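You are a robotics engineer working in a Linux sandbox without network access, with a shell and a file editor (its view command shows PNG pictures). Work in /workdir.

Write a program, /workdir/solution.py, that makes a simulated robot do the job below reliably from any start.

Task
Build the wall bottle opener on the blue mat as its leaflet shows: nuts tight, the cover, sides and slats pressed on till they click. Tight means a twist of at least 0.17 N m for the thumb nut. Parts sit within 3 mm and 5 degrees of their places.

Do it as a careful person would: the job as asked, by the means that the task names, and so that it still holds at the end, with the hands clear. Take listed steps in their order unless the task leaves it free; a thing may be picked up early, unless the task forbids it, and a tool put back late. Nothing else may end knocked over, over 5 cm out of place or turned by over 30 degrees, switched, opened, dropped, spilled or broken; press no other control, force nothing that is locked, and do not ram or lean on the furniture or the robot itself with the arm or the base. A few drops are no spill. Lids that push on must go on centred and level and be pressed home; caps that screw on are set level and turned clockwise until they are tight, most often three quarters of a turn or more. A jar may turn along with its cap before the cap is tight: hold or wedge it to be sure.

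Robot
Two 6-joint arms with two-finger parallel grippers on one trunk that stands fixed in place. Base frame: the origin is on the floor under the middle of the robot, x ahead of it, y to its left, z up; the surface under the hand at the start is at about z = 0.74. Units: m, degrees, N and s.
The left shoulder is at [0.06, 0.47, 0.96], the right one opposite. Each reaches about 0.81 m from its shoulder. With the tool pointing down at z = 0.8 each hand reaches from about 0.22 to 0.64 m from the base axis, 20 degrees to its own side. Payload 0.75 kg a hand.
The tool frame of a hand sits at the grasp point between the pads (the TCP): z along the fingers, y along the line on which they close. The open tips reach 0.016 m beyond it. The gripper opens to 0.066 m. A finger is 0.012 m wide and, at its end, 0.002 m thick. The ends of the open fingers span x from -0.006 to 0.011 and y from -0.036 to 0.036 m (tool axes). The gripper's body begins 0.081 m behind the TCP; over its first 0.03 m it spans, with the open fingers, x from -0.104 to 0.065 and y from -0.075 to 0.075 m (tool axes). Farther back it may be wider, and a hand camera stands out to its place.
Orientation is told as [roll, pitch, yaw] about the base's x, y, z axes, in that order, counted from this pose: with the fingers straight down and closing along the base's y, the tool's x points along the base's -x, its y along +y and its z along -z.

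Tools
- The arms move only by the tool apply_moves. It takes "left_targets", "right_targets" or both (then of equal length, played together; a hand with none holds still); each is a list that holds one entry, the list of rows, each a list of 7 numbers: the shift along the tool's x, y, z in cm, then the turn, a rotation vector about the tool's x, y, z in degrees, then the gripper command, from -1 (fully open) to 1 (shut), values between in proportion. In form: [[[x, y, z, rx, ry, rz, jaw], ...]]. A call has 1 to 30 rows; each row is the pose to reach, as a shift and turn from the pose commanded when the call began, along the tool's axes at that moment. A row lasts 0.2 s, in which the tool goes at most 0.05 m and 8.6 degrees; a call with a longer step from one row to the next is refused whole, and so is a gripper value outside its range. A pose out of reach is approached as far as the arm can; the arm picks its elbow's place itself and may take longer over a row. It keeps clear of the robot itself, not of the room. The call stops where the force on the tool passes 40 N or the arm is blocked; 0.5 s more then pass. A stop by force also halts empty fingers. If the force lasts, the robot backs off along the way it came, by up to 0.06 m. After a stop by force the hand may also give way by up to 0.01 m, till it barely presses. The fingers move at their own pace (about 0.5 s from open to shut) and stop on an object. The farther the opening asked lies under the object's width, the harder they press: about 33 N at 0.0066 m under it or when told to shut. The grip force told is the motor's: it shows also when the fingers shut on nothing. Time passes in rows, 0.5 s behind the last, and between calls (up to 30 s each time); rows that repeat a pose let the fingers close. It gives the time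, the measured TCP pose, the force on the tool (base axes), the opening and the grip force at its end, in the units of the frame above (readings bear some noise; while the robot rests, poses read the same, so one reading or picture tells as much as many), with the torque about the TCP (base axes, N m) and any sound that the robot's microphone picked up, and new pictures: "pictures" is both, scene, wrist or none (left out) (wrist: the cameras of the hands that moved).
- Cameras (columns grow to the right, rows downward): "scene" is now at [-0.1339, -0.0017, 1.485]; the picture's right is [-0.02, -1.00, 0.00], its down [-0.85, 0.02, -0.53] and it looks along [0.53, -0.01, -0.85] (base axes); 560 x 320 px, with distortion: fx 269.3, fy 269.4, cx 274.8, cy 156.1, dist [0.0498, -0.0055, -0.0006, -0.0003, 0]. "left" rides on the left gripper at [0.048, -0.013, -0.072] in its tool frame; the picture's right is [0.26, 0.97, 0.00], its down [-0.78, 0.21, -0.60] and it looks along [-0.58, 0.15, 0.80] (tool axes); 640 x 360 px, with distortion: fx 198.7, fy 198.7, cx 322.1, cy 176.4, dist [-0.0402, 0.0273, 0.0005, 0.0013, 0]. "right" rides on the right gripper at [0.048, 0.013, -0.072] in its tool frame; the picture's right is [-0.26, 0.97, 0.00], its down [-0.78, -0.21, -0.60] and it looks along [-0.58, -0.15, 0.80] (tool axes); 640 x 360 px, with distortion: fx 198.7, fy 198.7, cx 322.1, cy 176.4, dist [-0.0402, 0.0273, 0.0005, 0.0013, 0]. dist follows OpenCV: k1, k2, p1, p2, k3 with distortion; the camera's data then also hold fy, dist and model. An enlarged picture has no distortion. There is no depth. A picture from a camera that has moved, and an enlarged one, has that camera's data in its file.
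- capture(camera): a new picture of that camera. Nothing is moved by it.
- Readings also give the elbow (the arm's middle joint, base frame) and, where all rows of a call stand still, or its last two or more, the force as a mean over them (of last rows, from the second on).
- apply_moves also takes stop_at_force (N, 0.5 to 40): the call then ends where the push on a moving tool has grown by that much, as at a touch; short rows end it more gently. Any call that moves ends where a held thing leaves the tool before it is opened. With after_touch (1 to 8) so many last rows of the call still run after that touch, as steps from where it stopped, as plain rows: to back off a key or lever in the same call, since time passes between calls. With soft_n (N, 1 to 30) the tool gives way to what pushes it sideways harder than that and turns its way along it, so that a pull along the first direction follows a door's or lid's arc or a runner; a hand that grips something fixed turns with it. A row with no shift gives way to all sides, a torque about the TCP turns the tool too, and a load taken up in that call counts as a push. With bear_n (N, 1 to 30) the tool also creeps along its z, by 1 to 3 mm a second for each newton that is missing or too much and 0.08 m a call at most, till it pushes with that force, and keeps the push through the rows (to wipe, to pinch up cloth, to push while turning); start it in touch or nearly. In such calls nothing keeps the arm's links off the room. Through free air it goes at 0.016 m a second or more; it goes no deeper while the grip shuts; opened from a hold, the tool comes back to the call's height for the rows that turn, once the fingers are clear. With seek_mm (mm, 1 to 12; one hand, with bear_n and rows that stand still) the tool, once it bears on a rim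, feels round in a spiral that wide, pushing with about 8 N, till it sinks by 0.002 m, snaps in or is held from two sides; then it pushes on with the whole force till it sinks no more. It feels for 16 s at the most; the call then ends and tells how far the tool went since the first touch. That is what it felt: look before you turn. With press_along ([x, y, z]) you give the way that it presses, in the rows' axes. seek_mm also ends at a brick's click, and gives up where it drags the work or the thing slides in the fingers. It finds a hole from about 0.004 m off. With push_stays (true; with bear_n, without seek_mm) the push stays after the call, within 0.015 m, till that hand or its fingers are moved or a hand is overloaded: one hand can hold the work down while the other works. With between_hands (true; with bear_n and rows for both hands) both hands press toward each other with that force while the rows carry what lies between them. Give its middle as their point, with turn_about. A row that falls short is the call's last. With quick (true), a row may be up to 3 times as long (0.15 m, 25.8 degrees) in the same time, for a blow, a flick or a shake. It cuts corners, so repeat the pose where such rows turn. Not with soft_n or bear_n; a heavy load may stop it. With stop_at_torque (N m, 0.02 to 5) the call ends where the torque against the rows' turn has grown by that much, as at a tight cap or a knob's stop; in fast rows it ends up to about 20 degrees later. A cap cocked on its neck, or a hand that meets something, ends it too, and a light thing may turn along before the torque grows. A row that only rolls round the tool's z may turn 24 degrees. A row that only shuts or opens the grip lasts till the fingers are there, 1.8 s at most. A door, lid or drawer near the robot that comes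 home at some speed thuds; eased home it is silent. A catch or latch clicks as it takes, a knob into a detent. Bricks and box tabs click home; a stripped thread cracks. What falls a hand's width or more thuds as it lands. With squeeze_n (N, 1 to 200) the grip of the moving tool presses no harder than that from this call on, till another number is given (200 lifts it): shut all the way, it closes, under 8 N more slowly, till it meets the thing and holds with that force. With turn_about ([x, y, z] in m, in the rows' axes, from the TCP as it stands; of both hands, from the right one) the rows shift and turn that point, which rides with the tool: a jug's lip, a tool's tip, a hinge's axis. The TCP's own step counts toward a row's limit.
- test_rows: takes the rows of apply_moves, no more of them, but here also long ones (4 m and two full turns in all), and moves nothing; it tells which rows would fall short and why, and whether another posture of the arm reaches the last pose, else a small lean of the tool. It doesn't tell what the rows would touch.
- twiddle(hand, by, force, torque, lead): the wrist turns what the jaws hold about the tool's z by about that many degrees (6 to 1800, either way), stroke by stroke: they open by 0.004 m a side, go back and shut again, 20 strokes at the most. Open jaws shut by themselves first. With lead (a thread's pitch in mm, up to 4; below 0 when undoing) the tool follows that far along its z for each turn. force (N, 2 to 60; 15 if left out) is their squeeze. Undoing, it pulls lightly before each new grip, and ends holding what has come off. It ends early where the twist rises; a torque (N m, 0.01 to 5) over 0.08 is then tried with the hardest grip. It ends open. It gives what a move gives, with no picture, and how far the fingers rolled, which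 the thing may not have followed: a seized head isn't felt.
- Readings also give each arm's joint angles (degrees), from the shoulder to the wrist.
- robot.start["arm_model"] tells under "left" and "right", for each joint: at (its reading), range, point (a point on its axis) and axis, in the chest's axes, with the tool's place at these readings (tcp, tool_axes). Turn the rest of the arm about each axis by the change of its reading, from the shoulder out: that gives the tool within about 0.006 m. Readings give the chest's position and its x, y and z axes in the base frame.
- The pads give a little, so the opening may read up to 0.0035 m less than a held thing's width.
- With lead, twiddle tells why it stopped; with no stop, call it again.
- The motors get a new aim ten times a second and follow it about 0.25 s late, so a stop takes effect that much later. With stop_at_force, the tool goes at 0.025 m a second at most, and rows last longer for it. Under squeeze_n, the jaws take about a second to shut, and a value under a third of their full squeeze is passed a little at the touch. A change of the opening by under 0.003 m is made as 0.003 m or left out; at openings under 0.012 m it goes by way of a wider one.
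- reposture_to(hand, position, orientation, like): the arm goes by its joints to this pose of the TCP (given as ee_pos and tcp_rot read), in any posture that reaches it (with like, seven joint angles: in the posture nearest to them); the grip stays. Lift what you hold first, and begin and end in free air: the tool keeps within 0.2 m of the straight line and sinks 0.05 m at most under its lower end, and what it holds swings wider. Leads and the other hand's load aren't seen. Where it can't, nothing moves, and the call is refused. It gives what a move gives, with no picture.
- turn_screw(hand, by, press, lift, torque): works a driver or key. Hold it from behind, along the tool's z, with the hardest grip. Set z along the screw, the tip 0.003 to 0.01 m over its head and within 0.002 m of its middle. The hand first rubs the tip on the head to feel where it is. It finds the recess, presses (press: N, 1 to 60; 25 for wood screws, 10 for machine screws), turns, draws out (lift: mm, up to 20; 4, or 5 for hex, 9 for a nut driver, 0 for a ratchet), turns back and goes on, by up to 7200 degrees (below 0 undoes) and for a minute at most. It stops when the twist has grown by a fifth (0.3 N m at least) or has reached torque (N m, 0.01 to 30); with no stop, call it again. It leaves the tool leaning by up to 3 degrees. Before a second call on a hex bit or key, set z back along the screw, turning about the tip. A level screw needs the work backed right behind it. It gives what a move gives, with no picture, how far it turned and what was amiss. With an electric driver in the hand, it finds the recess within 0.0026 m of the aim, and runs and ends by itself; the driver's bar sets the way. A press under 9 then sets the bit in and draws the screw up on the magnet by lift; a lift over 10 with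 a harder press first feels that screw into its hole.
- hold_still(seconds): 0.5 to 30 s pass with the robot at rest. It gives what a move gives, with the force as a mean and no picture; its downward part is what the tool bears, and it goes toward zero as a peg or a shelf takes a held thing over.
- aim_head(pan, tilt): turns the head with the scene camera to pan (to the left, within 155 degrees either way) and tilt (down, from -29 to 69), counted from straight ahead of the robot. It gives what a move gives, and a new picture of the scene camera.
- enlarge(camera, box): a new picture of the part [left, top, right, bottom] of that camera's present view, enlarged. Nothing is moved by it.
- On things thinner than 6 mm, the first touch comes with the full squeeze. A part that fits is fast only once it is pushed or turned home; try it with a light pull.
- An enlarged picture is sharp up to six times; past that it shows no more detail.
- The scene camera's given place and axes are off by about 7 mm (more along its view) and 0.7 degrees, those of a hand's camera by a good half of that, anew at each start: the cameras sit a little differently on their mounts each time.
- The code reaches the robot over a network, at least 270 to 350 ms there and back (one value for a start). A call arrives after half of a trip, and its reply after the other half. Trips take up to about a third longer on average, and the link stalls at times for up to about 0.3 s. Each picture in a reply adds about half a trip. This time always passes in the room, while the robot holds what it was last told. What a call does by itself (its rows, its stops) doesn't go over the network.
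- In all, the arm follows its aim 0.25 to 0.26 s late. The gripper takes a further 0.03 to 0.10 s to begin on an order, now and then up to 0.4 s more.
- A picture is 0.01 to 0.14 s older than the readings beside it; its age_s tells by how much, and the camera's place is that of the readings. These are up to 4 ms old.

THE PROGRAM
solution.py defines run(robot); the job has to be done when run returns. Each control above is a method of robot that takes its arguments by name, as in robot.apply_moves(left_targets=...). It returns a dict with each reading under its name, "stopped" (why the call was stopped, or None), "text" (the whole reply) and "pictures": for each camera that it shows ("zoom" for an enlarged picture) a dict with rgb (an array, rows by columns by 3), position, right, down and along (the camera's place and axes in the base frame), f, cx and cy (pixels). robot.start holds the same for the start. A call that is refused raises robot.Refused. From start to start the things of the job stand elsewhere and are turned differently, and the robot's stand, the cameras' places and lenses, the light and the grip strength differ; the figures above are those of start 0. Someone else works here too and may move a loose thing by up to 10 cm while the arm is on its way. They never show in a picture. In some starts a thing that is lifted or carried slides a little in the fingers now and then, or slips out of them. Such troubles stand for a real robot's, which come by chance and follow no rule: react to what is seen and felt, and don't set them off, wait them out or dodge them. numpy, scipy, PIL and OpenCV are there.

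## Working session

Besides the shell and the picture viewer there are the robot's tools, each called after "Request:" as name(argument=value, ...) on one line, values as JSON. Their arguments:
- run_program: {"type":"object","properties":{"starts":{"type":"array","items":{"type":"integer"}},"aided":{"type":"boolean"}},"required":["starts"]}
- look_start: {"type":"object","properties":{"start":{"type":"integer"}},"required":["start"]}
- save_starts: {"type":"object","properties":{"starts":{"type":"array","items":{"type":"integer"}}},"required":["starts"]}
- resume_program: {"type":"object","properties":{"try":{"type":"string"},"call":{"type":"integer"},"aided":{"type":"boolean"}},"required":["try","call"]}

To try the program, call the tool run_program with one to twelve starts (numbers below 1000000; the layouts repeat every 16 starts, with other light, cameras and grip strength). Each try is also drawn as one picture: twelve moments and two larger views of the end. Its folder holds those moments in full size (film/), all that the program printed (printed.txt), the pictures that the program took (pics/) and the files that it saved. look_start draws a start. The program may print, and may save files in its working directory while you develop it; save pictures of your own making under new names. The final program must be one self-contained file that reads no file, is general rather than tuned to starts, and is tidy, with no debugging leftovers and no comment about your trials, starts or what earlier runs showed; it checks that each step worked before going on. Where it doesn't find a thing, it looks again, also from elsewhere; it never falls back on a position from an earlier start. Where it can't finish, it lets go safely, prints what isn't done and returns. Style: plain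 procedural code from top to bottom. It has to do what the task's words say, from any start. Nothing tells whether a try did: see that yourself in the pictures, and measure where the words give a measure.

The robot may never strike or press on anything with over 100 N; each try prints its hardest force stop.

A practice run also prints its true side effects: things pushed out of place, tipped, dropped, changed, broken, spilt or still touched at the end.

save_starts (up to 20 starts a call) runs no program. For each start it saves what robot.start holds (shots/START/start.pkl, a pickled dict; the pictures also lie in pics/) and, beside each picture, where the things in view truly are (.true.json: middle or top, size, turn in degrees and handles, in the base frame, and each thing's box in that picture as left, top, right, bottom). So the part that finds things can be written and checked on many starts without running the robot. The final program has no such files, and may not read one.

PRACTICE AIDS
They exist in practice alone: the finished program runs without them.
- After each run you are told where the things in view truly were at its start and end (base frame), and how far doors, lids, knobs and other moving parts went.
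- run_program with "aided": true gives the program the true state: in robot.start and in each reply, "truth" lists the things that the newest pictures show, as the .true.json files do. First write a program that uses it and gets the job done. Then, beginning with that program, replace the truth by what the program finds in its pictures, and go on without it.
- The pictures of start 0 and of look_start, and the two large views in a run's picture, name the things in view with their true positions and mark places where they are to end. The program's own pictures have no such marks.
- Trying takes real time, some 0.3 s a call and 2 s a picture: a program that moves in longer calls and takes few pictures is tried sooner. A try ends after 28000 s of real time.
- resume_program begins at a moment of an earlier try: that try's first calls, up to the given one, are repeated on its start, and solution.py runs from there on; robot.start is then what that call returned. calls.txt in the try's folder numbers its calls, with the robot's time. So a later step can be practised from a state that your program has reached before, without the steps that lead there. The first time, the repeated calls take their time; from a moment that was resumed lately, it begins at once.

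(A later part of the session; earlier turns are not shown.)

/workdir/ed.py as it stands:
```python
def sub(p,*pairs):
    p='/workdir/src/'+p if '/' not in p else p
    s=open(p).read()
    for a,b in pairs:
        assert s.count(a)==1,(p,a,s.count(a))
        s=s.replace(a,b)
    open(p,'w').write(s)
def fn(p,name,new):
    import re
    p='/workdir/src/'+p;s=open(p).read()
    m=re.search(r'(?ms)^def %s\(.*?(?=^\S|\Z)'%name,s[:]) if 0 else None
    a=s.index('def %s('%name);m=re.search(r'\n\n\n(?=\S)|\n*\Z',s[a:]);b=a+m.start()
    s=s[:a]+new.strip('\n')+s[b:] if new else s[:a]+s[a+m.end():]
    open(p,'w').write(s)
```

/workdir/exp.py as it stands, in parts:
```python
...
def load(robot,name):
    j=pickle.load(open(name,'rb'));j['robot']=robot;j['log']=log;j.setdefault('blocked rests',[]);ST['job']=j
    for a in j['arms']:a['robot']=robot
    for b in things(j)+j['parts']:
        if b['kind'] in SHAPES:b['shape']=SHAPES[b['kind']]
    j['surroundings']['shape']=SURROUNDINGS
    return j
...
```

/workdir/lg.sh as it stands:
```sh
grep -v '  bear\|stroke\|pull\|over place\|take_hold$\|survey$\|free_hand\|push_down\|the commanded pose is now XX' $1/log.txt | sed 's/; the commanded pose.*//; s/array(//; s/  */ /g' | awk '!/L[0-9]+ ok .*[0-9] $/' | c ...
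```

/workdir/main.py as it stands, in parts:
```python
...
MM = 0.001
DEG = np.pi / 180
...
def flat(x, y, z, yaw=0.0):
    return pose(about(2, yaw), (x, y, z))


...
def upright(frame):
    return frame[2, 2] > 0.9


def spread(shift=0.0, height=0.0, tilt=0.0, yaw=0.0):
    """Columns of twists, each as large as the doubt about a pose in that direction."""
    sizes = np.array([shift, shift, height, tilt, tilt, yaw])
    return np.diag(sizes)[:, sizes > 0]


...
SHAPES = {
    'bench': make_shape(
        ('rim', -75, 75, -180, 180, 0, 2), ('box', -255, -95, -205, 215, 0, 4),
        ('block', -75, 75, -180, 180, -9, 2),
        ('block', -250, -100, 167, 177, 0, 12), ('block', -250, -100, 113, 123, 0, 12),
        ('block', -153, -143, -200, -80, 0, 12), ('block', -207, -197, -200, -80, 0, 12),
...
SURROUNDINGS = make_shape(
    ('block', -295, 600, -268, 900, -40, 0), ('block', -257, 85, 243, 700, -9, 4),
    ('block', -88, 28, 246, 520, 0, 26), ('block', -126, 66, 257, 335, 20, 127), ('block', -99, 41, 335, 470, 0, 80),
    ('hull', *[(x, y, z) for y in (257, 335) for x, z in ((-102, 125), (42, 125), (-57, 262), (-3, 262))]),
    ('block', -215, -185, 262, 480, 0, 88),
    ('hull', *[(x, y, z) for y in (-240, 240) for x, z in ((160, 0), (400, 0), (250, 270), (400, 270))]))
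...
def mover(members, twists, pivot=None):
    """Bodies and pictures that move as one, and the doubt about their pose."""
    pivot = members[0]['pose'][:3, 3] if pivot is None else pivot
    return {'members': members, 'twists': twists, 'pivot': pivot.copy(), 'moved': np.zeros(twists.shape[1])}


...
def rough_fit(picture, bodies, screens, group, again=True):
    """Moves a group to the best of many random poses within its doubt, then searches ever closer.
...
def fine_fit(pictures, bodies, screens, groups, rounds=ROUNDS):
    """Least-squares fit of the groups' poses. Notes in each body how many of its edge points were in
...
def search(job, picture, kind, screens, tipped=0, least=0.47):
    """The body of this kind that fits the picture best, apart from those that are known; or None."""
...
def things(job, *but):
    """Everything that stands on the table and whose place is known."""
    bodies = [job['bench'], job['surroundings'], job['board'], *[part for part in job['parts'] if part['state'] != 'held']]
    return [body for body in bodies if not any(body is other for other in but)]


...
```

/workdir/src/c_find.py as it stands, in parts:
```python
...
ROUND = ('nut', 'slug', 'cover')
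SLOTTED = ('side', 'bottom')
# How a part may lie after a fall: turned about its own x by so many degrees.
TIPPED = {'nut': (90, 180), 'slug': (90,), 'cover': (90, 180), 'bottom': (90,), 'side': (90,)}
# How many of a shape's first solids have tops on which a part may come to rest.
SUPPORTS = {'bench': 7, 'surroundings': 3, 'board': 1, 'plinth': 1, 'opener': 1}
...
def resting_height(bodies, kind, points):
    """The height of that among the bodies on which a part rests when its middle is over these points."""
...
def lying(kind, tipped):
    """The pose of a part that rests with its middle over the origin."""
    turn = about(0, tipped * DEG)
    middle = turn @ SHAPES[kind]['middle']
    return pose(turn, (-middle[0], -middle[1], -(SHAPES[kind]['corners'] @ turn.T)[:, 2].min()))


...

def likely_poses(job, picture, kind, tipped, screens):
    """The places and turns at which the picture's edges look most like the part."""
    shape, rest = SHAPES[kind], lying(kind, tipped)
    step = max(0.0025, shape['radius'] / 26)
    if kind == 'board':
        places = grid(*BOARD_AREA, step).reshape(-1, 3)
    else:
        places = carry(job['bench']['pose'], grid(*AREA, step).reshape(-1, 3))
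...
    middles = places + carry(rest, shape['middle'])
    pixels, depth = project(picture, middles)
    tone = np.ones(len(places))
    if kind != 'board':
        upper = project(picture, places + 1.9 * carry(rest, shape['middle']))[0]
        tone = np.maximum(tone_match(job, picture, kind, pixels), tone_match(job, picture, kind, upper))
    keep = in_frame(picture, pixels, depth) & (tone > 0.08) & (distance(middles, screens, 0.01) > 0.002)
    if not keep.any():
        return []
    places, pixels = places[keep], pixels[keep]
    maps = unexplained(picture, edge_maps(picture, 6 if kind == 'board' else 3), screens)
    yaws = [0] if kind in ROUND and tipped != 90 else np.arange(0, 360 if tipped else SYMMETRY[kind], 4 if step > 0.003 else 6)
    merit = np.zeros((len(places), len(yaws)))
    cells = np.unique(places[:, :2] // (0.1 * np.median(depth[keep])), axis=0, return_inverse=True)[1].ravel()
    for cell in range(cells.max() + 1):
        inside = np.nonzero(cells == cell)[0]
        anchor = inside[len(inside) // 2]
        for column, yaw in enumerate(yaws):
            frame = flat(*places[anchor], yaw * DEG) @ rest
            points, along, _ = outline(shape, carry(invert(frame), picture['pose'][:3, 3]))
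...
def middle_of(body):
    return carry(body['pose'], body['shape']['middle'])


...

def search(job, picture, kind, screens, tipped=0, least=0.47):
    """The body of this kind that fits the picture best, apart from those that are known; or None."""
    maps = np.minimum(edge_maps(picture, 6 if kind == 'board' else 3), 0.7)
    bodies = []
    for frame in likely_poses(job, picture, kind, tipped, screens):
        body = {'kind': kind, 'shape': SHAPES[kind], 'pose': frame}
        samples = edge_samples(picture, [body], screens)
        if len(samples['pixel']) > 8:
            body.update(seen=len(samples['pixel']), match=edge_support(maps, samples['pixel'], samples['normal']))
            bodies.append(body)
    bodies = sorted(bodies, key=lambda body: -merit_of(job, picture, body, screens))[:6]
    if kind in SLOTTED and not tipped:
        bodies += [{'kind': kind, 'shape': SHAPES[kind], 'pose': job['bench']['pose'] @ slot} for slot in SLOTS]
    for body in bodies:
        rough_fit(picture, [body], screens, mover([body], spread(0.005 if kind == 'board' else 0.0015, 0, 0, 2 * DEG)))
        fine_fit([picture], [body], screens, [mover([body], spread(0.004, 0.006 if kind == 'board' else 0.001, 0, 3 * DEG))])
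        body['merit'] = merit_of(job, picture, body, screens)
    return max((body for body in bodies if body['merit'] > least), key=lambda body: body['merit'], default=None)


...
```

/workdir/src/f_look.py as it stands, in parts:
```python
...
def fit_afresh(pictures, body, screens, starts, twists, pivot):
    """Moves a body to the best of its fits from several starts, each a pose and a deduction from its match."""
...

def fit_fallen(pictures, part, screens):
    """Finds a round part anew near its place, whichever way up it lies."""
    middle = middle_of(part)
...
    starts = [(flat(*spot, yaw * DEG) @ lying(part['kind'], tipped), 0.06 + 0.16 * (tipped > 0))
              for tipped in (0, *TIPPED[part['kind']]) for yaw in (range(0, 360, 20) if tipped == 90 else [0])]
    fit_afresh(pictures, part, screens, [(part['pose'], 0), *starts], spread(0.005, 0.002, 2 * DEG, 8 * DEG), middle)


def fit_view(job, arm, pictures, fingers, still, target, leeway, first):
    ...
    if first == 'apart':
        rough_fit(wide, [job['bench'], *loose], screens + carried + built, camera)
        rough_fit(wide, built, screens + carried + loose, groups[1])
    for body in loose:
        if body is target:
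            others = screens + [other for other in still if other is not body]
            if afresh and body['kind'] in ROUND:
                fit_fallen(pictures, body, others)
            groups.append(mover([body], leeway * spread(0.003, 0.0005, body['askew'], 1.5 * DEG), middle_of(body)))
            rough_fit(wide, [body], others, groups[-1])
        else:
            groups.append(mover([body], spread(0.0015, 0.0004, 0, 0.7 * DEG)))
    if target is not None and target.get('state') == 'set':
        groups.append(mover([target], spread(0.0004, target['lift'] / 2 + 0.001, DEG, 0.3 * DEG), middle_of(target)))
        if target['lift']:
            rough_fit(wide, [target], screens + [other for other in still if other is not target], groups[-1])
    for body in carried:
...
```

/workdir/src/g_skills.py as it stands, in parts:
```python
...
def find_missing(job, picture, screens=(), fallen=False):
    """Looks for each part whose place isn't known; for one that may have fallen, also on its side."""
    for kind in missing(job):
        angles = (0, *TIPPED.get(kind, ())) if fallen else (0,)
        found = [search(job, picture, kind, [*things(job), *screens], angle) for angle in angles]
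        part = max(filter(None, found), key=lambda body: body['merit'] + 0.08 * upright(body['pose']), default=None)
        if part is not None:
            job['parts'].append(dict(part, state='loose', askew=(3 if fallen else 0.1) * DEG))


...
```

```bash
cd /workdir; for s in 98 100 101 103 106 108 109; do echo == $s; sh lg.sh runs/041_start$s | grep 'PLAN\|INJ\|FOUND\|BAD\|!!\|FALSE' | sed 's/, \[.*\]))//; s/err //' | cut -c1-140 | head -44; done | head -230
```

```text
== 98
#35 PLAN plinth ('fit', 'left', 3.6, 20
#47 INJECTED DROP plinth 0 17
 #55 F1 scene ['plinth'] FOUND plinth 0.89 true [-143. -213. 15.] [-0.6 -0.4 0.2] tilt 0/0
#55 PLAN plinth ('fit', 'left', 4.4, 25
#82 PLAN opener ('fit', 'left', 3.9, 25
#92 INJECTED DROP opener 8 9
 #101 F2 scene ['opener'] FOUND opener 0.68 true [-106. -50. 30.] [-0.1 -0.2 0.4] tilt 0/0
#101 PLAN opener None
 #126 F12 hand ['opener'] FOUND opener 0.48 true [-106. -50. 30.] [11.8 -0.8 0.8] tilt 0/0
#126 PLAN opener None
 #132 F13 scene ['opener'] FOUND opener 0.67 true [-106. -50. 30.] [-0.1 -0.2 0.4] tilt 0/0
#132 PLAN opener None
 #159 F24 hand ['opener'] FOUND opener 0.51 true [-106. -50. 30.] [-30.3 1.6 0.4] tilt 0/0
#159 PLAN opener ('rest', 'left', 9.3, -10
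#172 take_hold FALSE
#210 PLAN opener None
 #216 F40 scene ['opener'] FOUND opener 0.67 true [-106. -50. 30.] [-0.4 0.2 0.3] tilt 0/0
#216 PLAN opener None
 #236 F48 hand ['opener'] FOUND opener 0.48 true [-106. -50. 30.] [162.1 -41.9 -4. ] tilt 0/0
#236 PLAN opener None
== 100
#36 PLAN plinth ('slide', 'left', 0.6, 25
#57 PLAN plinth ('fit', 'left', 2.7, 25
#71 INJECTED DROP plinth 4 16
 #79 F1 scene ['plinth'] FOUND plinth 0.92 true [-129. -154. 15.] [-0.4 -2.2 0.2] tilt 0/0
#79 PLAN plinth ('fit', 'left', 5.9, 10
#110 PLAN opener ('fit', 'left', 2.7, 25
#120 INJECTED DROP opener 2 7
 #129 F2 scene ['opener'] FOUND opener 0.83 true [-135. -88. 20.] [-0.9 0.8 0.2] tilt 0/0
#129 PLAN opener ('rest', 'left', 8.6, 5
#149 PLAN opener ('fit', 'left', 3.8, 25
#182 PLAN nut ('rest', 'left', 7.3, 40
 #198 INJECTED DROP nut 29 45
#198 put_down FALSE
 #206 F3 scene ['nut'] FOUND nut 0.84 true [-164. -160. 12.] [ 0.5 -0.2 -0.4] tilt 180/180
#206 PLAN nut ('rest', 'right', 6.7, -35
#225 PLAN nut ('rest', 'right', 0.6, 70
#243 PLAN nut ('fit', 'left', 2.2, 25
#257 !! thud None []
#258 INJECTED DROP nut 9 43
 #266 F4 scene ['nut'] FOUND nut 0.51 true [-140. -95. 17.] [-0.3 2.2 -3.8] tilt 90/153
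#266 PLAN nut ('rest', 'left', 3.5, -50
 #270 L32 BAD x5 m0.58 brd 0.65/166 cam 2.0/0.2 nut 0.36/223 true [-140. -95. 17.] [-0.7 -0.4 -3.7] tilt 90/153
#270 take_hold FALSE
 #277 F5 scene ['nut'] FOUND nut 0.54 true [-140. -95. 17.] [ 0.2 2.5 -3.8] tilt 90/153
#277 PLAN nut ('rest', 'left', 3.2, -55
 #281 L33 BAD x5 m0.61 brd 0.73/178 cam 2.9/0.4 nut 0.41/212 true [-140. -95. 17.] [-0.5 -0.4 -3.8] tilt 90/153
#281 take_hold FALSE
 #294 F9 hand ['nut'] FOUND nut 0.47 true [-140. -95. 17.] [109.3 -74.5 10.2] tilt 90/153
#294 PLAN nut ('rest', 'right', 3.9, 20
#305 !! None stopped in row 5 (right hand): the held thing left the tool
 #314 F10 scene ['nut', 'nut'] FOUND nut 0.80 true [225. -62. 8.] [1.6 1.1 0.2] tilt 0/0
 #320 F13 hand ['nut'] FOUND nut 0.47 true [225. -62. 8.] [-71.8 37.5 23.9] tilt 90/0
#320 PLAN nut ('rest', 'right', 0.7, -65
#325 take_hold FALSE
#325 PLAN nut ('rest', 'right', 1.8, 65
#336 take_hold FALSE
 #342 F14 scene ['nut'] FOUND nut 0.48 true [-140. -95. 17.] [ 0.6 13. -3.7] tilt 90/153
#342 PLAN nut ('rest', 'left', 5.2, -65
 #347 L43 BAD x5 m0.63 brd 0.83/108 cam 2.0/0.4 nut 0.40/241 true [-140. -95. 17.] [-0.4 9.6 -3.7] tilt 90/153
#347 take_hold FALSE
 #363 F19 hand ['nut'] FOUND nut 0.55 true [-140. -95. 17.] [ 193.7 -111.1 -3.5] tilt 90/153
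#363 PLAN nut ('rest', 'right', 1.4, 0
#375 take_hold FALSE
 #388 F23 hand ['nut'] FOUND nut 0.47 true [-140. -95. 17.] [115.4 -80.2 10.4] tilt 90/153
== 101
#36 PLAN plinth ('fit', 'left', 0.9, 15
#49 INJECTED DROP plinth 3 49
 #55 F1 scene ['plinth'] FOUND plinth 0.86 true [-135. -204. 15.] [ 0.1 -0.2 0.2] tilt 0/0
#55 PLAN plinth ('fit', 'left', 3.1, 15
#86 PLAN opener ('fit', 'left', 1.0, 15
#93 !! None stopped in row 7 (left hand): the held thing left the tool
 #100 F2 scene ['opener'] FOUND opener 0.79 true [-143. -143. 20.] [-0.6 0.4 -0.1] tilt 0/0
#100 PLAN opener ('fit', 'left', 1.1, 20
#111 INJECTED DROP opener 0 8
 #117 F3 scene ['opener'] FOUND opener 0.80 true [-144. -142. 20.] [-0.8 0.8 -0.3] tilt 0/0
#117 PLAN opener ('fit', 'left', 1.2, 15
#142 PLAN nut ('fit', 'left', 1.7, 30
#154 INJECTED DROP nut 9 10
 #160 F4 scene ['nut'] FOUND nut 0.54 true [-115. 18. 47.] [ 2.4 -2.6 -1.4] tilt 0/93
#160 PLAN nut ('fit', 'left', 1.2, 20
#164 take_hold FALSE
#164 PLAN nut ('rest', 'left', 3.2, 0
#181 PLAN nut ('rest', 'right', 0.5, -70
#202 PLAN nut ('fit', 'left', 0.8, 25
#215 take_hold FALSE
 #220 F5 scene ['nut'] FOUND nut 0.71 true [ 230. -239. 8.] [2.4 1.5 0.1] tilt 0/0
#220 PLAN nut ('fit', 'left', 1.3, 35
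#232 INJECTED DROP nut 29 30
 #238 F6 scene ['nut'] FOUND nut 0.58 true [-262. 121. 10.] [-0.8 -5.1 -2.4] tilt 0/90
#238 PLAN nut ('rest', 'left', 0.0, 9
#242 take_hold FALSE
#242 PLAN nut ('fit', 'left', 1.8, 40
#254 INJECTED DROP nut 0 8
 #260 F7 scene ['nut'] FOUND nut 0.59 true [-185. -25. 10.] [-1.7 -3.2 -2.6] tilt 0/90
#260 PLAN nut ('fit', 'left', 3.0, 25
#264 take_hold FALSE
#264 PLAN nut ('rest', 'left', 2.4, 65
#281 PLAN nut ('rest', 'right', 0.6, -65
#304 PLAN nut ('fit', 'left', 0.7, 30
== 103
#36 PLAN plinth ('fit', 'left', 1.3, 20
#49 INJECTED DROP plinth 5 48
 #57 F1 scene ['plinth'] FOUND plinth 0.78 true [-119. -192. 16.] [-0.9 0.5 -0.8] tilt 0/5
#57 PLAN plinth ('fit', 'left', 3.0, 5
#88 PLAN opener ('fit', 'left', 1.4, 15
#98 INJECTED DROP opener 2 8
 #106 F2 scene ['opener'] FOUND opener 0.78 true [-134. -109. 20.] [0.3 0.7 0. ] tilt 0/0
#106 PLAN opener ('fit', 'left', 1.8, 10
#131 PLAN nut ('fit', 'left', 1.0, 35
#143 INJECTED DROP nut 0 8
 #151 F3 scene ['nut'] FOUND nut 0.59 true [-228. -11. 10.] [ 3.9 -6.6 -2.3] tilt 0/90
#151 PLAN nut ('fit', 'left', 0.6, 25
#161 !! thud None []
#162 INJECTED DROP nut 7 31
 #170 F4 scene ['nut'] FOUND nut 0.85 true [-226. -82. 8.] [ 1.1 -0.7 -0.2] tilt 180/180
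#170 PLAN nut ('rest', 'left', 3.6, -45
#189 PLAN nut ('rest', 'right', 0.7, 65
#210 PLAN nut ('fit', 'left', 3.8, 45
#226 INJECTED DROP nut 23 35
 #234 F5 scene ['nut'] FOUND nut 0.63 true [ 24. -86. 10.] [ 0. 1.5 -1.8] tilt 0/90
#234 PLAN nut ('fit', 'left', 2.1, 10
#238 take_hold FALSE
#238 PLAN nut ('rest', 'left', 14.9, -70
#253 take_hold FALSE
 #260 F6 scene ['nut'] FOUND nut 0.68 true [ 63. -91. 10.] [ 1. -2.5 2.4] tilt 0/90
#260 PLAN nut ('fit', 'left', 3.0, 15
#264 take_hold FALSE
#264 PLAN nut ('rest', 'left', 4.8, 0
#284 PLAN nut ('rest', 'right', 0.7, 65
#305 PLAN nut ('fit', 'left', 3.8, 45
#311 take_hold FALSE
#311 PLAN nut ('rest', 'right', 5.5, 25
#331 PLAN nut ('fit', 'left', 3.7, 40
== 106
#36 PLAN plinth ('fit', 'right', 8.3, 25
#46 INJECTED DROP plinth 17 18
 #54 F1 scene ['plinth'] FOUND plinth 0.90 true [-73. 43. 25.] [-1.3 0.4 0.4] tilt 0/0
#54 PLAN plinth ('fit', 'right', 6.3, 25
#81 PLAN opener ('rest', 'left', 11.6, 10
 #96 INJECTED DROP opener 40 45
#96 put_down FALSE
 #105 F2 scene ['opener'] FOUND opener 0.86 true [172. 200. 20.] [-1. 1.2 0.6] tilt 0/0
#105 PLAN opener ('fit', 'right', 8.6, 20
#130 PLAN nut ('rest', 'left', 4.2, 40
 #145 INJECTED DROP nut 40 62
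#145 put_down FALSE
 #153 F3 scene ['nut'] FOUND nut 0.85 true [ 92. 132. 12.] [ 0.2 -1.2 -0.1] tilt 180/180
#153 PLAN nut ('rest', 'left', 5.1, 40
#171 PLAN nut ('rest', 'right', 0.5, 25
#193 PLAN nut ('fit', 'right', 0.5, 20
#203 INJECTED DROP nut 19 30
 #211 F4 scene ['nut'] FOUND nut 0.66 true [-93. 95. 10.] [-0.7 -0.7 -0.5] tilt 90/90
#211 PLAN nut ('rest', 'right', 3.9, -70
#233 PLAN nut ('fit', 'right', 0.9, 15
#245 INJECTED DROP nut 14 18
 #253 F5 scene ['nut'] FOUND nut 0.54 true [-201. 71. 9.] [ 2.2 1.9 -0.6] tilt 0/57
#253 PLAN nut ('fit', 'right', 1.4, 30
 #257 L31 BAD x5 m0.62 brd 0.75/187 cam 0.9/0.3 nut 0.33/222 true [-201. 71. 9.] [ 0. 2.7 -0.6] tilt 0/57
#257 take_hold FALSE
 #264 F6 scene ['nut'] FOUND nut 0.53 true [-201. 71. 9.] [ 2. 2.1 -0.6] tilt 0/57
#264 PLAN nut ('fit', 'right', 0.6, 15
 #267 L32 BAD x5 m0.62 brd 0.69/168 cam 0.4/0.2 nut 0.33/210 true [-201. 71. 9.] [ 1. 3.1 -0.7] tilt 0/57
#267 take_hold FALSE
 #273 F7 scene ['nut'] FOUND nut 0.57 true [-201. 71. 9.] [182.1 138.9 4.7] tilt 90/57
#273 PLAN nut ('rest', 'left', 5.2, 30
#296 PLAN nut ('fit', 'right', 1.8, 25
== 108
#36 PLAN plinth ('slide', 'right', 1.3, 30
#70 PLAN plinth ('fit', 'right', 6.0, 20
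#79 !! thud None []
#80 INJECTED DROP plinth 10 15
 #88 F1 scene ['plinth'] FOUND plinth 0.93 true [-126. -32. 25.] [-0.5 1.1 0.3] tilt 0/0
#88 PLAN plinth ('fit', 'right', 7.0, 35
#116 PLAN opener ('rest', 'left', 9.5, 20
 #129 INJECTED DROP opener 13 21
#129 put_down FALSE
 #138 F2 scene ['opener'] FOUND opener 0.86 true [-211. -142. 20.] [-0.7 -0.5 0.6] tilt 0/0
#138 PLAN opener ('fit', 'right', 8.8, 25
#166 PLAN nut ('rest', 'left', 0.0, 25
 #180 INJECTED DROP nut 6 15
#180 put_down FALSE
 #189 F3 scene ['nut'] FOUND nut 0.63 true [-222. 27. 12.] [-0.9 1.2 -2.1] tilt 0/90
#189 PLAN nut ('fit', 'left', 6.2, 40
#193 take_hold FALSE
#193 PLAN nut ('fit', 'left', 6.5, 35
#204 take_hold FALSE
 #211 F4 scene ['nut'] FOUND nut 0.77 true [-252. 19. 8.] [-0.6 2. 0.1] tilt 0/0
#211 PLAN nut ('rest', 'left', 0.0, -14
 #222 INJECTED DROP nut 8 9
#222 put_down FALSE
 #230 F5 scene ['nut'] FOUND nut 0.58 true [-211. -92. 10.] [-1.5 -3.8 -1.8] tilt 0/90
#230 PLAN nut ('fit', 'left', 2.2, 35
#234 take_hold FALSE
#234 PLAN nut ('rest', 'right', 6.9, 45
#254 PLAN nut ('rest', 'right', 1.5, -70
#275 PLAN nut ('fit', 'right', 2.4, 30
#291 INJECTED DROP nut 11 28
 #299 F6 scene ['nut'] FOUND nut 0.50 true [52. 24. 32.] [ 0.8 -0.7 -1.4] tilt 0/90
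#299 PLAN nut ('fit', 'right', 2.1, 45
#303 take_hold FALSE
#303 PLAN nut ('rest', 'right', 0.8, -75
#319 PLAN nut ('rest', 'right', 0.5, 55
#339 PLAN nut ('fit', 'right', 1.9, 40
== 109
#36 PLAN plinth ('fit', 'left', 1.0, 20
#50 INJECTED DROP plinth 17 48
 #58 F1 scene ['plinth', 'opener'] FOUND plinth 0.54 true [-104. -173. 25.] [ 3.8 -1.9 -9.7] tilt 0/16
 #62 F3 hand ['opener'] FOUND opener 0.47 true [-126. -136. 20.] [387.2 -18.9 -11.9] tilt 0/0
#62 PLAN plinth ('fit', 'left', 1.1, 15
 #66 L10 BAD x5 m0.58 brd 0.85/96 cam 2.6/0.7 plinth 0.44/342 true [-104. -173. 25.] [ 4.1 -2.6 -9.8] tilt 0/16
#66 take_hold FALSE
 #73 F4 scene ['plinth', 'opener', 'slug'] FOUND plinth 0.54 true [-104. -173. 25.] [ 3.5 -1.3 -9.9] tilt 0/16 FOUND slug 0.65 true [ 237. -
#104 PLAN plinth ('fit', 'left', 1.3, 15
#108 take_hold FALSE
#108 PLAN plinth ('fit', 'left', 1.8, 15
#137 PLAN opener None
 #144 F19 scene ['opener'] FOUND opener 0.80 true [-125. -135. 20.] [-0.8 1. 0.1] tilt 0/0
#144 PLAN opener ('fit', 'left', 2.2, 15
#154 INJECTED DROP opener 5 6
 #162 F20 scene ['opener'] FOUND opener 0.71 true [-146. -51. 30.] [-0.1 0.7 0.7] tilt 0/0
#162 PLAN opener ('fit', 'left', 4.7, 5
#187 PLAN nut ('fit', 'left', 5.3, 30
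#196 !! None stopped in row 7 (left hand): the held thing left the tool
 #206 F21 scene ['nut'] FOUND nut 0.80 true [-214. 88. 8.] [-1.2 0.5 -0.5] tilt 0/0
#206 PLAN nut ('fit', 'left', 2.1, 40
#217 INJECTED DROP nut 5 8
 #226 F22 scene ['nut'] FOUND nut 0.63 true [-130. 108. 10.] [-1. -5.7 -2.2] tilt 0/90
#226 PLAN nut ('fit', 'left', 2.4, 30
```

```bash
cd /workdir; export PYTHONPATH=.:$PYTHONPATH OMP_NUM_THREADS=1; p(){ sh lg.sh runs/041_start$1 | awk -v a=$2 -v b=$3 '{match($0,/#[0-9]+/);n=substr($0,RSTART+1,RLENGTH-1)+0} n>=a&&n<=b' | grep 'L[0-9]\|PLAN' ; awk "/^#$4 /,/^#$(($3+1)) /" runs/041_start$1/replies.txt | grep "$5_finger_gap\|$5_wrist_force\|$5_tcp_rot" | sed "s/$5_//" | paste - - - ; }; p 101 200 215 208 left; p 103 238 253 246 left; p 103 303 311 306 left; p 108 193 204 197 left
python3 - <<'E'
import glob,re,numpy as np
R={}
for f in glob.glob('/workdir/runs/0[34][1890]*/log.txt'):
    prev=''
    for l in open(f):
        m=re.search(r'L\d+ (ok|BAD).* (\w+) (\d\.\d\d)/(\d+) true \[.*?\] err \[(.*?)\] tilt (\d+)/(\d+)',l)
        if m and 'take_hold' in prev:
            e=np.array(m[5].split(),float);good=np.linalg.norm(e)<7 and abs(int(m[6])-int(m[7]))<10
            R.setdefault((m[2],good),[]).append(float(m[3]))
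        if 'bear' not in l:prev=l
for k,v in sorted(R.items()):
    v=np.sort(v);print(k,len(v),v[:6] if k[1] else v[-8:],np.median(v))
E
```

```text
 #202 L27 ok x1 m0.78 brd 0.94/102 cam 0.3/0.0 nut 0.73/225 true [ 230. -239. 8.] err [ 1.6 0.5 -0.1] tilt 0/0
#202 PLAN nut ('fit', 'left', 0.8, 25, [-0., 0., 12.]))
 #208 L28 ok x5 m0.73 brd 0.83/132 cam 1.7/0.2 nut 0.66/243 true [ 230. -239. 8.] err [3. 2.1 0.1] tilt 0/0
tcp_rot: [-1.4, -25.2, -57.4]	wrist_force: [-6.3, 13.4, 4.1]	finger_gap: 0.0378
tcp_rot: [-1.7, -24.7, -57.1]	wrist_force: [-3.1, 5.5, 3.1]	finger_gap: 0.0378
tcp_rot: [-1.2, -25.0, -57.7]	wrist_force: [8.7, -14.7, -5.4]	finger_gap: 0.0378
tcp_rot: [-1.8, -25.1, -57.1]	wrist_force: [-1.7, 4.2, 3.5]	finger_gap: 0.0378
tcp_rot: [-1.4, -25.5, -57.5]	wrist_force: [8.0, -17.8, -5.6]	finger_gap: 0.0378
tcp_rot: [-1.6, -26.4, -57.4]	wrist_force: [-3.3, 7.5, 4.1]	finger_gap: 0.0378
tcp_rot: [-1.5, -25.9, -57.4]	wrist_force: [3.7, -5.7, -5.5]	finger_gap: 0.0378
 #238 L28 ok x4 m0.69 brd 0.75/376 cam 0.9/0.4 nut 0.77/287 true [ 24. -86. 10.] err [ 1. 0.3 -0.5] tilt 89/90
#238 PLAN nut ('rest', 'left', 14.9, -70, [-16., 6., 12.]))
 #243 L29 ok x1 m0.79 brd 0.88/187 cam 0.6/0.4 nut 0.74/258 true [ 24. -86. 10.] err [ 1.8 0.4 -0.6] tilt 90/90
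tcp_rot: [20.8, -14.8, -171.6]	wrist_force: [19.6, -13.3, -5.0]	finger_gap: 0.0659
tcp_rot: [20.7, -14.8, -171.4]	wrist_force: [-17.1, 14.4, 4.7]	finger_gap: 0.0659
tcp_rot: [21.1, -14.7, -171.6]	wrist_force: [-2.1, 2.7, 2.8]	finger_gap: 0.0541
tcp_rot: [20.9, -15.0, -171.7]	wrist_force: [-4.7, 4.9, 2.8]	finger_gap: 0.0419
tcp_rot: [20.9, -15.0, -171.7]	wrist_force: [-9.6, 9.0, 3.3]	finger_gap: 0.0301
tcp_rot: [21.2, -14.6, -171.6]	wrist_force: [6.2, -3.3, 2.0]	finger_gap: 0.0
tcp_rot: [21.1, -14.7, -171.5]	wrist_force: [-6.6, 5.7, 2.9]	finger_gap: 0.0659
tcp_rot: [20.4, -15.2, -171.8]	wrist_force: [18.0, -13.6, -4.9]	finger_gap: 0.0659
 #305 L36 ok x1 m0.75 brd 0.70/209 cam 0.3/0.1 nut 0.81/267 true [ 230. -161. 8.] err [1.7 0.8 1.2] tilt 0/0
#305 PLAN nut ('fit', 'left', 3.8, 45, [-0., 0., 12.]))
 #311 L37 ok x4 m0.75 brd 0.83/32 cam 8.3/0.9 nut 0.80/238 true [-228. -11. 10.] err [-2.4 -6.2 -6.1] tilt 89/90
#311 PLAN nut ('rest', 'right', 5.5, 25, [ 0., -0., 12.]))
tcp_rot: [-0.5, -1.4, 0.0]	wrist_force: [0.8, -0.7, 0.0]	finger_gap: 0.0307
tcp_rot: [-0.5, -1.4, 0.0]	wrist_force: [0.1, -0.2, -0.7]	finger_gap: 0.0307
tcp_rot: [-3.0, -42.0, 42.2]	wrist_force: [-7.2, 6.7, 1.7]	finger_gap: 0.0378
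tcp_rot: [3.1, -46.0, 41.8]	wrist_force: [-7.3, 5.4, 1.8]	finger_gap: 0.0378
 #193 L22 ok x4 m0.75 brd 0.86/96 cam 0.9/0.3 nut 0.74/314 true [-222. 27. 12.] err [-1.1 1.7 -0.3] tilt 89/90
#193 PLAN nut ('fit', 'left', 6.5, 35, [ 6., -16., 12.]))
 #196 L23 ok x1 m0.77 brd 0.92/59 cam 0.4/0.1 nut 0.77/251 true [-257. 16. 8.] err [-0.4 1.9 0.3] tilt 0/0
tcp_rot: [-1.5, -34.1, 21.0]	wrist_force: [-8.7, 9.1, 4.2]	finger_gap: 0.066
tcp_rot: [-1.2, -33.8, 20.8]	wrist_force: [-10.6, 10.2, 4.8]	finger_gap: 0.066
tcp_rot: [-1.4, -34.1, 20.8]	wrist_force: [-3.1, 3.5, 3.2]	finger_gap: 0.0541
tcp_rot: [-1.4, -34.2, 20.9]	wrist_force: [-2.2, 0.2, 2.3]	finger_gap: 0.0461
tcp_rot: [-1.3, -34.1, 21.1]	wrist_force: [-8.2, 8.4, 4.1]	finger_gap: 0.0456
tcp_rot: [-1.4, -34.2, 21.2]	wrist_force: [-7.0, 5.6, 2.9]	finger_gap: 0.0456
tcp_rot: [-1.4, -34.2, 21.2]	wrist_force: [-0.9, 0.7, 1.7]	finger_gap: 0.066
tcp_rot: [-0.7, -33.6, 20.9]	wrist_force: [12.3, -11.7, -6.3]	finger_gap: 0.066
('board', True) 58 [0.58 0.7  0.71 0.71 0.72 0.73] 0.79
('bottom', True) 22 [0.57 0.64 0.64 0.71 0.72 0.72] 0.755
('cover', np.False_) 1 [0.11] 0.11
('cover', True) 31 [0.6  0.62 0.63 0.65 0.66 0.66] 0.7
('nut', np.False_) 31 [0.61 0.61 0.62 0.69 0.71 0.75 0.78 0.8 ] 0.45
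('nut', True) 140 [0.54 0.55 0.57 0.58 0.59 0.61] 0.74
('opener', np.False_) 3 [0.15 0.43 0.76] 0.43
('opener', True) 55 [0.64 0.68 0.68 0.7  0.7  0.71] 0.76
('plinth', np.False_) 28 [0.66 0.67 0.68 0.69 0.79 0.79 0.86 0.96] 0.615
('plinth', True) 43 [0.8  0.86 0.91 0.93 0.93 0.93] 0.95
('side', True) 45 [0.35 0.6  0.63 0.66 0.67 0.67] 0.74
('slat', np.False_) 1 [0.9] 0.9
('slat', True) 44 [0.83 0.85 0.86 0.86 0.87 0.88] 0.91
('slug', np.False_) 3 [0.22 0.33 0.35] 0.33
('slug', True) 30 [0.37 0.68 0.7  0.72 0.74 0.74] 0.79
```

```bash
cd /workdir; export PYTHONPATH=.:$PYTHONPATH OMP_NUM_THREADS=1; python3 - <<'E'
import glob,re,numpy as np
for f in sorted(glob.glob('/workdir/runs/0[34][1890]*/log.txt')):
    prev=''
    for l in open(f):
        m=re.search(r'(L\d+) (ok|BAD).* (\w+) (\d\.\d\d)/(\d+) true \[.*?\] err \[(.*?)\] tilt (\d+)/(\d+)',l)
        if m and 'take_hold' in prev:
            e=np.array(m[6].split(),float);good=np.linalg.norm(e)<7 and abs(int(m[7])-int(m[8]))<10;v=float(m[4])
            if not good and v>{'plinth':.69,'nut':.5}.get(m[3],.5) or good and v<{'plinth':.9,'nut':.6,'side':.5,'slug':.5}.get(m[3],0):print(f[14:-8],m[1],m[3],v,m[5],e.round(),m[7],m[8],'TRUE' if good else '')
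        if 'bear' not in l:prev=l
E
python3 - <<'E'
from ed import *
sub('c_find.py',
("""# How a part may lie after a fall: turned about its own x by so many degrees.
TIPPED = {'nut': (90, 180), 'slug': (90,), 'cover': (90, 180), 'bottom': (90,), 'side': (90,)}
""","""# How else a part may lie after a fall: turned about its own x (degrees), or propped up on something (mm).
PROPPED, ON_SIDE = ((0, 4), (0, 12)), ((90, 0),)
FALLS = {'nut': ((62, 0), (90, 0), (180, 0)), 'slug': ON_SIDE, 'cover': ((90, 0), (180, 0)), 'bottom': ON_SIDE, 'side': ON_SIDE,
         'plinth': PROPPED, 'opener': PROPPED, 'slat': PROPPED}
"""),
("def likely_poses(job, picture, kind, tipped, screens):","def likely_poses(job, picture, kind, screens, tipped, propped):"),
("    places[:, 2] = resting_height(screens, kind, places)\n","    places[:, 2] = resting_height(screens, kind, places) + propped * MM\n"),
("kind in ROUND and tipped != 90 else","kind in ROUND and tipped % 180 == 0 else"),
("def search(job, picture, kind, screens, tipped=0, least=0.47):","def search(job, picture, kind, screens, tipped=0, propped=0, least=0.47):"),
("likely_poses(job, picture, kind, tipped, screens):\n        body","likely_poses(job, picture, kind, screens, tipped, propped):\n        body"),
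("""        rough_fit(picture, [body], screens, mover([body], spread(0.005 if kind == 'board' else 0.0015, 0, 0, 2 * DEG)))
        fine_fit([picture], [body], screens, [mover([body], spread(0.004, 0.006 if kind == 'board' else 0.001, 0, 3 * DEG))])
""","""        height, tilt = 0.006 if propped or kind == 'board' else 0.001, 10 * DEG * (propped > 0)
        rough_fit(picture, [body], screens, mover([body], spread(0.005 if kind == 'board' else 0.0015, 0, tilt, 2 * DEG), middle_of(body)))
        fine_fit([picture], [body], screens, [mover([body], spread(0.004, height, tilt, 3 * DEG), middle_of(body))])
"""))
sub('g_skills.py',
("""    \"\"\"Looks for each part whose place isn't known; for one that may have fallen, also on its side.\"\"\"""",
"""    \"\"\"Looks for each part whose place isn't known; for one that may have fallen, also tipped or propped up.\"\"\""""),
("""        angles = (0, *TIPPED.get(kind, ())) if fallen else (0,)
        found = [search(job, picture, kind, [*things(job), *screens], angle) for angle in angles]
        part = max(filter(None, found), key=lambda body: body['merit'] + 0.08 * upright(body['pose']), default=None)
""","""        found = [search(job, picture, kind, [*things(job), *screens], *fall) for fall in ((0, 0), *FALLS[kind] * fallen)]
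        part = max(filter(None, found), key=lambda body: body['merit'] + 0.05 * (body is found[0]), default=None)
"""))
fn('f_look.py','fit_fallen','''
def fit_fallen(pictures, part, screens):
    """Finds a round part anew near its place, however it is tipped."""
    middle = middle_of(part)
    spot = (*middle[:2], resting_height(screens, part['kind'], middle[None])[0])
    starts = [(flat(*spot, yaw) @ lying(part['kind'], tipped), 0.06 + 0.16 * (tipped > 0)) for tipped in range(0, 181, 30)
              for yaw in np.linspace(0, 2 * np.pi, 1 + int(14 * np.sin(tipped * DEG)), endpoint=False)]
    fit_afresh(pictures, part, screens, [(part['pose'], 0), *starts], spread(0.005, 0.002, 6 * DEG, 8 * DEG), middle)
''')
sub('f_look.py',("leeway * spread(0.003, 0.0005, body['askew'], 1.5 * DEG)","leeway * spread(0.003, 0.0005 + body['askew'] * body['shape']['radius'], body['askew'], 1.5 * DEG)"))
E
python3 build.py; cat > t_F.py <<'E'
from t_grip4 import *
def loadF(f):
    d=pickle.load(open(f,'rb'));p=dict(d['pic'],image=cv2.imdecode(d['pic']['image'],1).astype(np.float32))
    B=[dict(b,shape=SHAPES.get(b['kind'],SURROUNDINGS)) for b in d['bodies']]
    job={'bench':B[0],'surroundings':B[1],'board':B[2],'parts':B[3:],'sought in vain':[]}
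    return d,p,job,[{'kind':'fingers','pose':a,'shape':b} for a,b in d['fingers']]
def one(f):
    d,p,job,sc=loadF(f);ST['truth']=d['truth'];t=time.time()
    for k in sorted(set(d['missing'])):
        found=[search(job,p,k,[*things(job),*sc],*fall,least=.35) for fall in ((0,0),*FALLS[k])]
        b=max(filter(None,found),key=lambda b:b['merit']+.05*(b is found[0]),default=None)
        if b and b['merit']>.47:print(f[14:-4],'hand' if sc else 'scene',k,' '.join('%.2f'%x['merit'] if x else '-' for x in found),'m%.2f/%d'%(b['match'],b['seen']),rel(job,b),'%.0fs'%(time.time()-t),flush=True)
if __name__=='__main__':
    fs=sorted(glob.glob('runs/041_*/F*.pkl'));seen=set();todo=[]
    for f in fs:
        d=pickle.load(open(f,'rb'))
        key=(f[:-9],tuple(d['missing']),tuple(np.round(d['pic']['pose'][:3,3]*40)),tuple(tuple(np.round(np.array(t['centre'])*100)) for t in d['truth'] if NAMES.get(t['name']) in d['missing'])[:1])
        if key not in seen and bool(d['fingers'])==(sys.argv[2]=='hand'):seen.add(key);todo.append(f)
    for f in todo[int(sys.argv[1])::2]:one(f)
E
(timeout 560 python3 t_F.py 0 scene > o0.txt & timeout 560 python3 t_F.py 1 scene > o1.txt; wait); sort o0.txt o1.txt | sed 's/  */ /g; s/scene //'
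```

```text
038_start52 L80 side 0.35 327 [-0.  1.  0.] 0 0 TRUE
038_start76 L103 slat 0.9 257 [16.  0.  1.] 0 0 
040_start65 L43 slug 0.37 238 [-3.  1. -2.] 0 0 TRUE
040_start66 L40 nut 0.58 257 [-2. -3.  3.] 0 0 TRUE
040_start78 L20 nut 0.57 227 [ 1. -0.  1.] 0 0 TRUE
040_start94 L47 nut 0.57 4 [ -2.  21. -33.] 97 0 
040_start94 L57 nut 0.59 137 [ -6.  55. -35.] 77 0 
041_start100 L10 plinth 0.8 362 [ 1. -4.  4.] 1 0 TRUE
041_start100 L19 opener 0.76 317 [-10.  -5.   2.] 1 0 
041_start100 L41 nut 0.61 204 [-71.  41.  20.] 88 0 
041_start100 L42 nut 0.69 177 [-71.  50.  13.] 88 0 
041_start100 L48 nut 0.6 123 [-142. -140.    6.] 93 0 
041_start100 L58 nut 0.52 198 [24.  6.  7.] 83 153 
041_start100 L63 nut 0.71 44 [ -52. -125.    2.] 88 163 
041_start100 L72 nut 0.56 212 [-0. -3. -4.] 15 163 
041_start100 L75 nut 0.62 202 [ 1. -2. -5.] 0 180 
041_start103 L8 plinth 0.86 400 [ 0. -1. -0.] 5 5 TRUE
041_start103 L37 nut 0.8 238 [-2. -6. -6.] 89 90 
041_start108 L34 nut 0.54 241 [-0. -1. -0.] 95 90 TRUE
041_start109 L25 plinth 0.96 252 [  6. -15.  -7.] 15 16 
041_start109 L26 plinth 0.86 390 [ 0. -6. -4.] 14 16 
041_start109 L37 nut 0.75 256 [-3. -7. -0.] 0 0 
041_start109 L50 nut 0.61 216 [ 0.  2. -7.] 0 180 
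041_start109 L54 nut 0.55 209 [-4.  1. -7.] 1 180 
041_start109 L72 nut 0.55 242 [-2. -2.  2.] 0 0 TRUE
041_start109 L73 nut 0.78 20 [141.  48.  13.] 83 90 
041_start109 L78 nut 0.59 252 [ 4. -4.  3.] 1 0 TRUE
041_start110 L40 plinth 0.79 226 [-41. -96.   1.] 8 18 
041_start110 L44 plinth 0.79 241 [-40. -94.   2.] 0 18 
100/F001 plinth 0.92 0.95 0.93 m0.94/125 true [-129. -154. 15.] err [-0.4 -2.2 0.2] tilt 0/0 5s
100/F002 opener 0.83 0.84 0.82 m0.85/114 true [-135. -88. 20.] err [-0.9 0.8 0.2] tilt 0/0 4s
100/F003 nut 0.74 0.56 0.61 0.84 m0.89/55 true [-164. -160. 12.] err [ 0.5 -0.3 -0.2] tilt nan/180 5s
100/F004 nut 0.47 0.49 0.49 0.45 m0.51/39 true [-140. -95. 17.] err [ 3.5 -3.1 -5.3] tilt 0/153 5s
100/F010 nut 0.80 0.49 0.49 0.46 m0.85/41 true [225. -62. 8.] err [1.6 1.1 0.2] tilt 0/0 5s
101/F001 plinth 0.86 0.88 0.87 m0.88/107 true [-135. -204. 15.] err [ 0.1 -0.2 0.2] tilt 0/0 5s
101/F002 opener 0.79 0.79 0.78 m0.81/99 true [-143. -143. 20.] err [-0.5 0.3 -0. ] tilt 0/0 4s
101/F004 nut 0.55 0.52 - 0.57 m0.60/30 true [-115. 18. 47.] err [ 2.4 -2.9 -1.6] tilt 0/93 6s
101/F007 nut 0.59 0.56 0.54 0.56 m0.65/33 true [-185. -25. 10.] err [-1.7 -3.1 -2.6] tilt 0/90 6s
103/F001 plinth 0.78 0.90 0.88 m0.93/113 true [-119. -192. 16.] err [ 0.3 -1. 0.9] tilt 5/5 5s
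103/F002 opener 0.78 0.81 0.81 m0.81/101 true [-134. -109. 20.] err [ 0.3 0.8 -0.1] tilt 0/0 4s
103/F003 nut 0.57 0.57 0.59 0.60 m0.62/35 true [-228. -11. 10.] err [ 3.8 -6.2 -2.4] tilt 0/90 6s
103/F004 nut 0.69 0.54 0.59 0.85 m0.91/43 true [-226. -82. 8.] err [ 1.1 -0.7 -0.2] tilt 180/180 6s
103/F005 nut 0.63 0.55 0.70 0.51 m0.79/25 true [ 24. -86. 10.] err [-1.3 4.7 -0.2] tilt 90/90 6s
103/F006 nut 0.69 0.58 0.61 0.58 m0.75/36 true [ 63. -91. 10.] err [ 1. -2.4 2.4] tilt 0/90 6s
106/F001 plinth 0.90 0.93 0.91 m0.92/100 true [-73. 43. 25.] err [-1.3 0.4 0.5] tilt 0/0 5s
106/F002 opener 0.86 0.87 0.86 m0.89/107 true [172. 200. 20.] err [-1. 1.2 0.6] tilt 0/0 3s
106/F003 nut 0.75 0.60 0.52 0.85 m0.91/44 true [ 92. 132. 12.] err [ 0.2 -0.9 0.1] tilt 180/180 5s
106/F004 nut 0.49 0.56 0.65 0.44 m0.72/31 true [-93. 95. 10.] err [-0.7 -0.7 -0.5] tilt 90/90 5s
106/F005 nut 0.52 0.78 0.53 0.43 m0.86/33 true [-201. 71. 9.] err [-0.4 -1.7 0.4] tilt 62/57 5s
108/F001 plinth 0.93 0.94 0.93 m0.96/90 true [-126. -32. 25.] err [-0.5 1.1 0.3] tilt 0/0 5s
108/F002 opener 0.86 0.89 0.88 m0.89/102 true [-211. -142. 20.] err [-0.8 -0.4 0.5] tilt 0/0 3s
108/F003 nut 0.62 0.55 0.57 0.52 m0.68/30 true [-222. 27. 12.] err [-0.4 1.8 -2.1] tilt 0/90 5s
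109/F001 opener 0.45 0.51 0.61 m0.64/56 true [-126. -136. 20.] err [411.4 41.6 -1.4] tilt 27/0 5s
109/F001 plinth 0.54 0.89 0.87 m0.92/94 true [-104. -173. 25.] err [-0.7 2.8 -4.3] tilt 19/16 10s
109/F004 opener 0.45 0.45 0.61 m0.65/56 true [-126. -136. 20.] err [411.5 42.1 -1.3] tilt 27/0 5s
109/F004 plinth 0.53 0.89 0.86 m0.91/96 true [-104. -173. 25.] err [-0.7 2.9 -4.4] tilt 19/16 10s
109/F004 slug 0.65 0.48 m0.70/38 true [ 237. -172. 8.] err [ 0.1 -0.4 -0.1] tilt 0/0 14s
109/F019 opener 0.80 0.79 0.78 m0.82/107 true [-125. -135. 20.] err [-0.8 1. 0.1] tilt 0/0 5s
109/F020 opener 0.73 0.70 - m0.76/97 true [-146. -51. 30.] err [-0.1 0.5 0.9] tilt 0/0 5s
109/F021 nut 0.79 0.60 0.61 0.50 m0.87/33 true [-214. 88. 8.] err [-1.1 0.4 -0.5] tilt 0/0 6s
109/F022 nut 0.63 0.51 0.61 0.58 m0.70/25 true [-130. 108. 10.] err [-1.2 -4.9 -2.5] tilt 0/90 6s
109/F023 nut 0.76 0.52 0.46 0.74 m0.81/43 true [ 253. -206. 8.] err [-1.3 -2.9 -0.1] tilt 0/180 6s
109/F027 nut 0.70 0.62 0.59 0.85 m0.91/37 true [-216. 18. 8.] err [-1. 0.1 -0.5] tilt 180/180 6s
109/F028 nut 0.61 0.58 0.62 0.48 m0.75/13 true [-103. -208. 14.] err [139.2 55.5 12.3] tilt 0/90 6s
110/F001 plinth 0.57 0.71 0.82 m0.84/100 true [-98. -85. 13.] err [ 0.1 -9.8 12.5] tilt 19/18 5s
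110/F028 nut 0.38 0.51 0.65 0.46 m0.73/26 true [-221. -32. 8.] err [ 259.4 -172.9 19.7] tilt 90/0 5s
110/F028 plinth 0.44 0.58 0.63 m0.79/49 true [-98. -85. 13.] err [157. 232.5 8.7] tilt 42/18 15s
96/F001 plinth 0.94 0.95 0.79 m0.97/98 true [-84. -43. 25.] err [-0.8 2.9 0.4] tilt 0/0 5s
96/F002 opener 0.84 0.84 0.84 m0.87/101 true [-143. -138. 20.] err [0.2 0.8 0.1] tilt 0/0 4s
96/F003 opener 0.74 0.75 0.71 m0.76/94 true [-106. -49. 30.] err [0. 0.2 0.4] tilt 0/0 4s
96/F069 opener 0.72 0.70 0.68 m0.74/93 true [-105. -50. 30.] err [-1. 0.7 0.1] tilt 0/0 3s
97/F001 opener 0.54 0.42 0.53 m0.56/119 true [-123. -144. 20.] err [-0.3 1.3 0.3] tilt 0/0 4s
97/F001 plinth 0.51 0.69 0.86 m0.88/110 true [-93. -83. 25.] err [-0.6 -0.8 0.3] tilt 2/0 9s
97/F007 plinth 0.44 0.68 0.87 m0.90/102 true [-93. -83. 25.] err [-0.7 -0.1 -0.5] tilt 2/0 5s
97/F011 opener 0.43 0.46 0.48 m0.49/116 true [-123. -144. 20.] err [-67.1 11.2 11.8] tilt 8/0 10s
97/F011 plinth 0.41 0.51 0.73 m0.75/105 true [-93. -83. 25.] err [-0.5 -0.7 0.3] tilt 2/0 14s
98/F001 plinth 0.89 0.91 0.89 m0.92/117 true [-143. -213. 15.] err [-0.6 -0.3 0.2] tilt 0/0 5s
98/F002 opener 0.68 0.66 0.39 m0.70/93 true [-106. -50. 30.] err [-0.1 -0.2 0.3] tilt 0/0 4s
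98/F025 opener 0.66 0.66 0.38 m0.69/94 true [-106. -50. 30.] err [-0.4 -0.2 0.4] tilt 0/0 4s/workdir/exp.py:34: RuntimeWarning: invalid value encountered in arccos
  return 'true %s err %s tilt %.0f/%.0f'%(np.round(tt*1e3),(e-tt)*1e3,np.degrees(np.arccos(min(1,body['pose'][2,2]))),t['tilt'])
```

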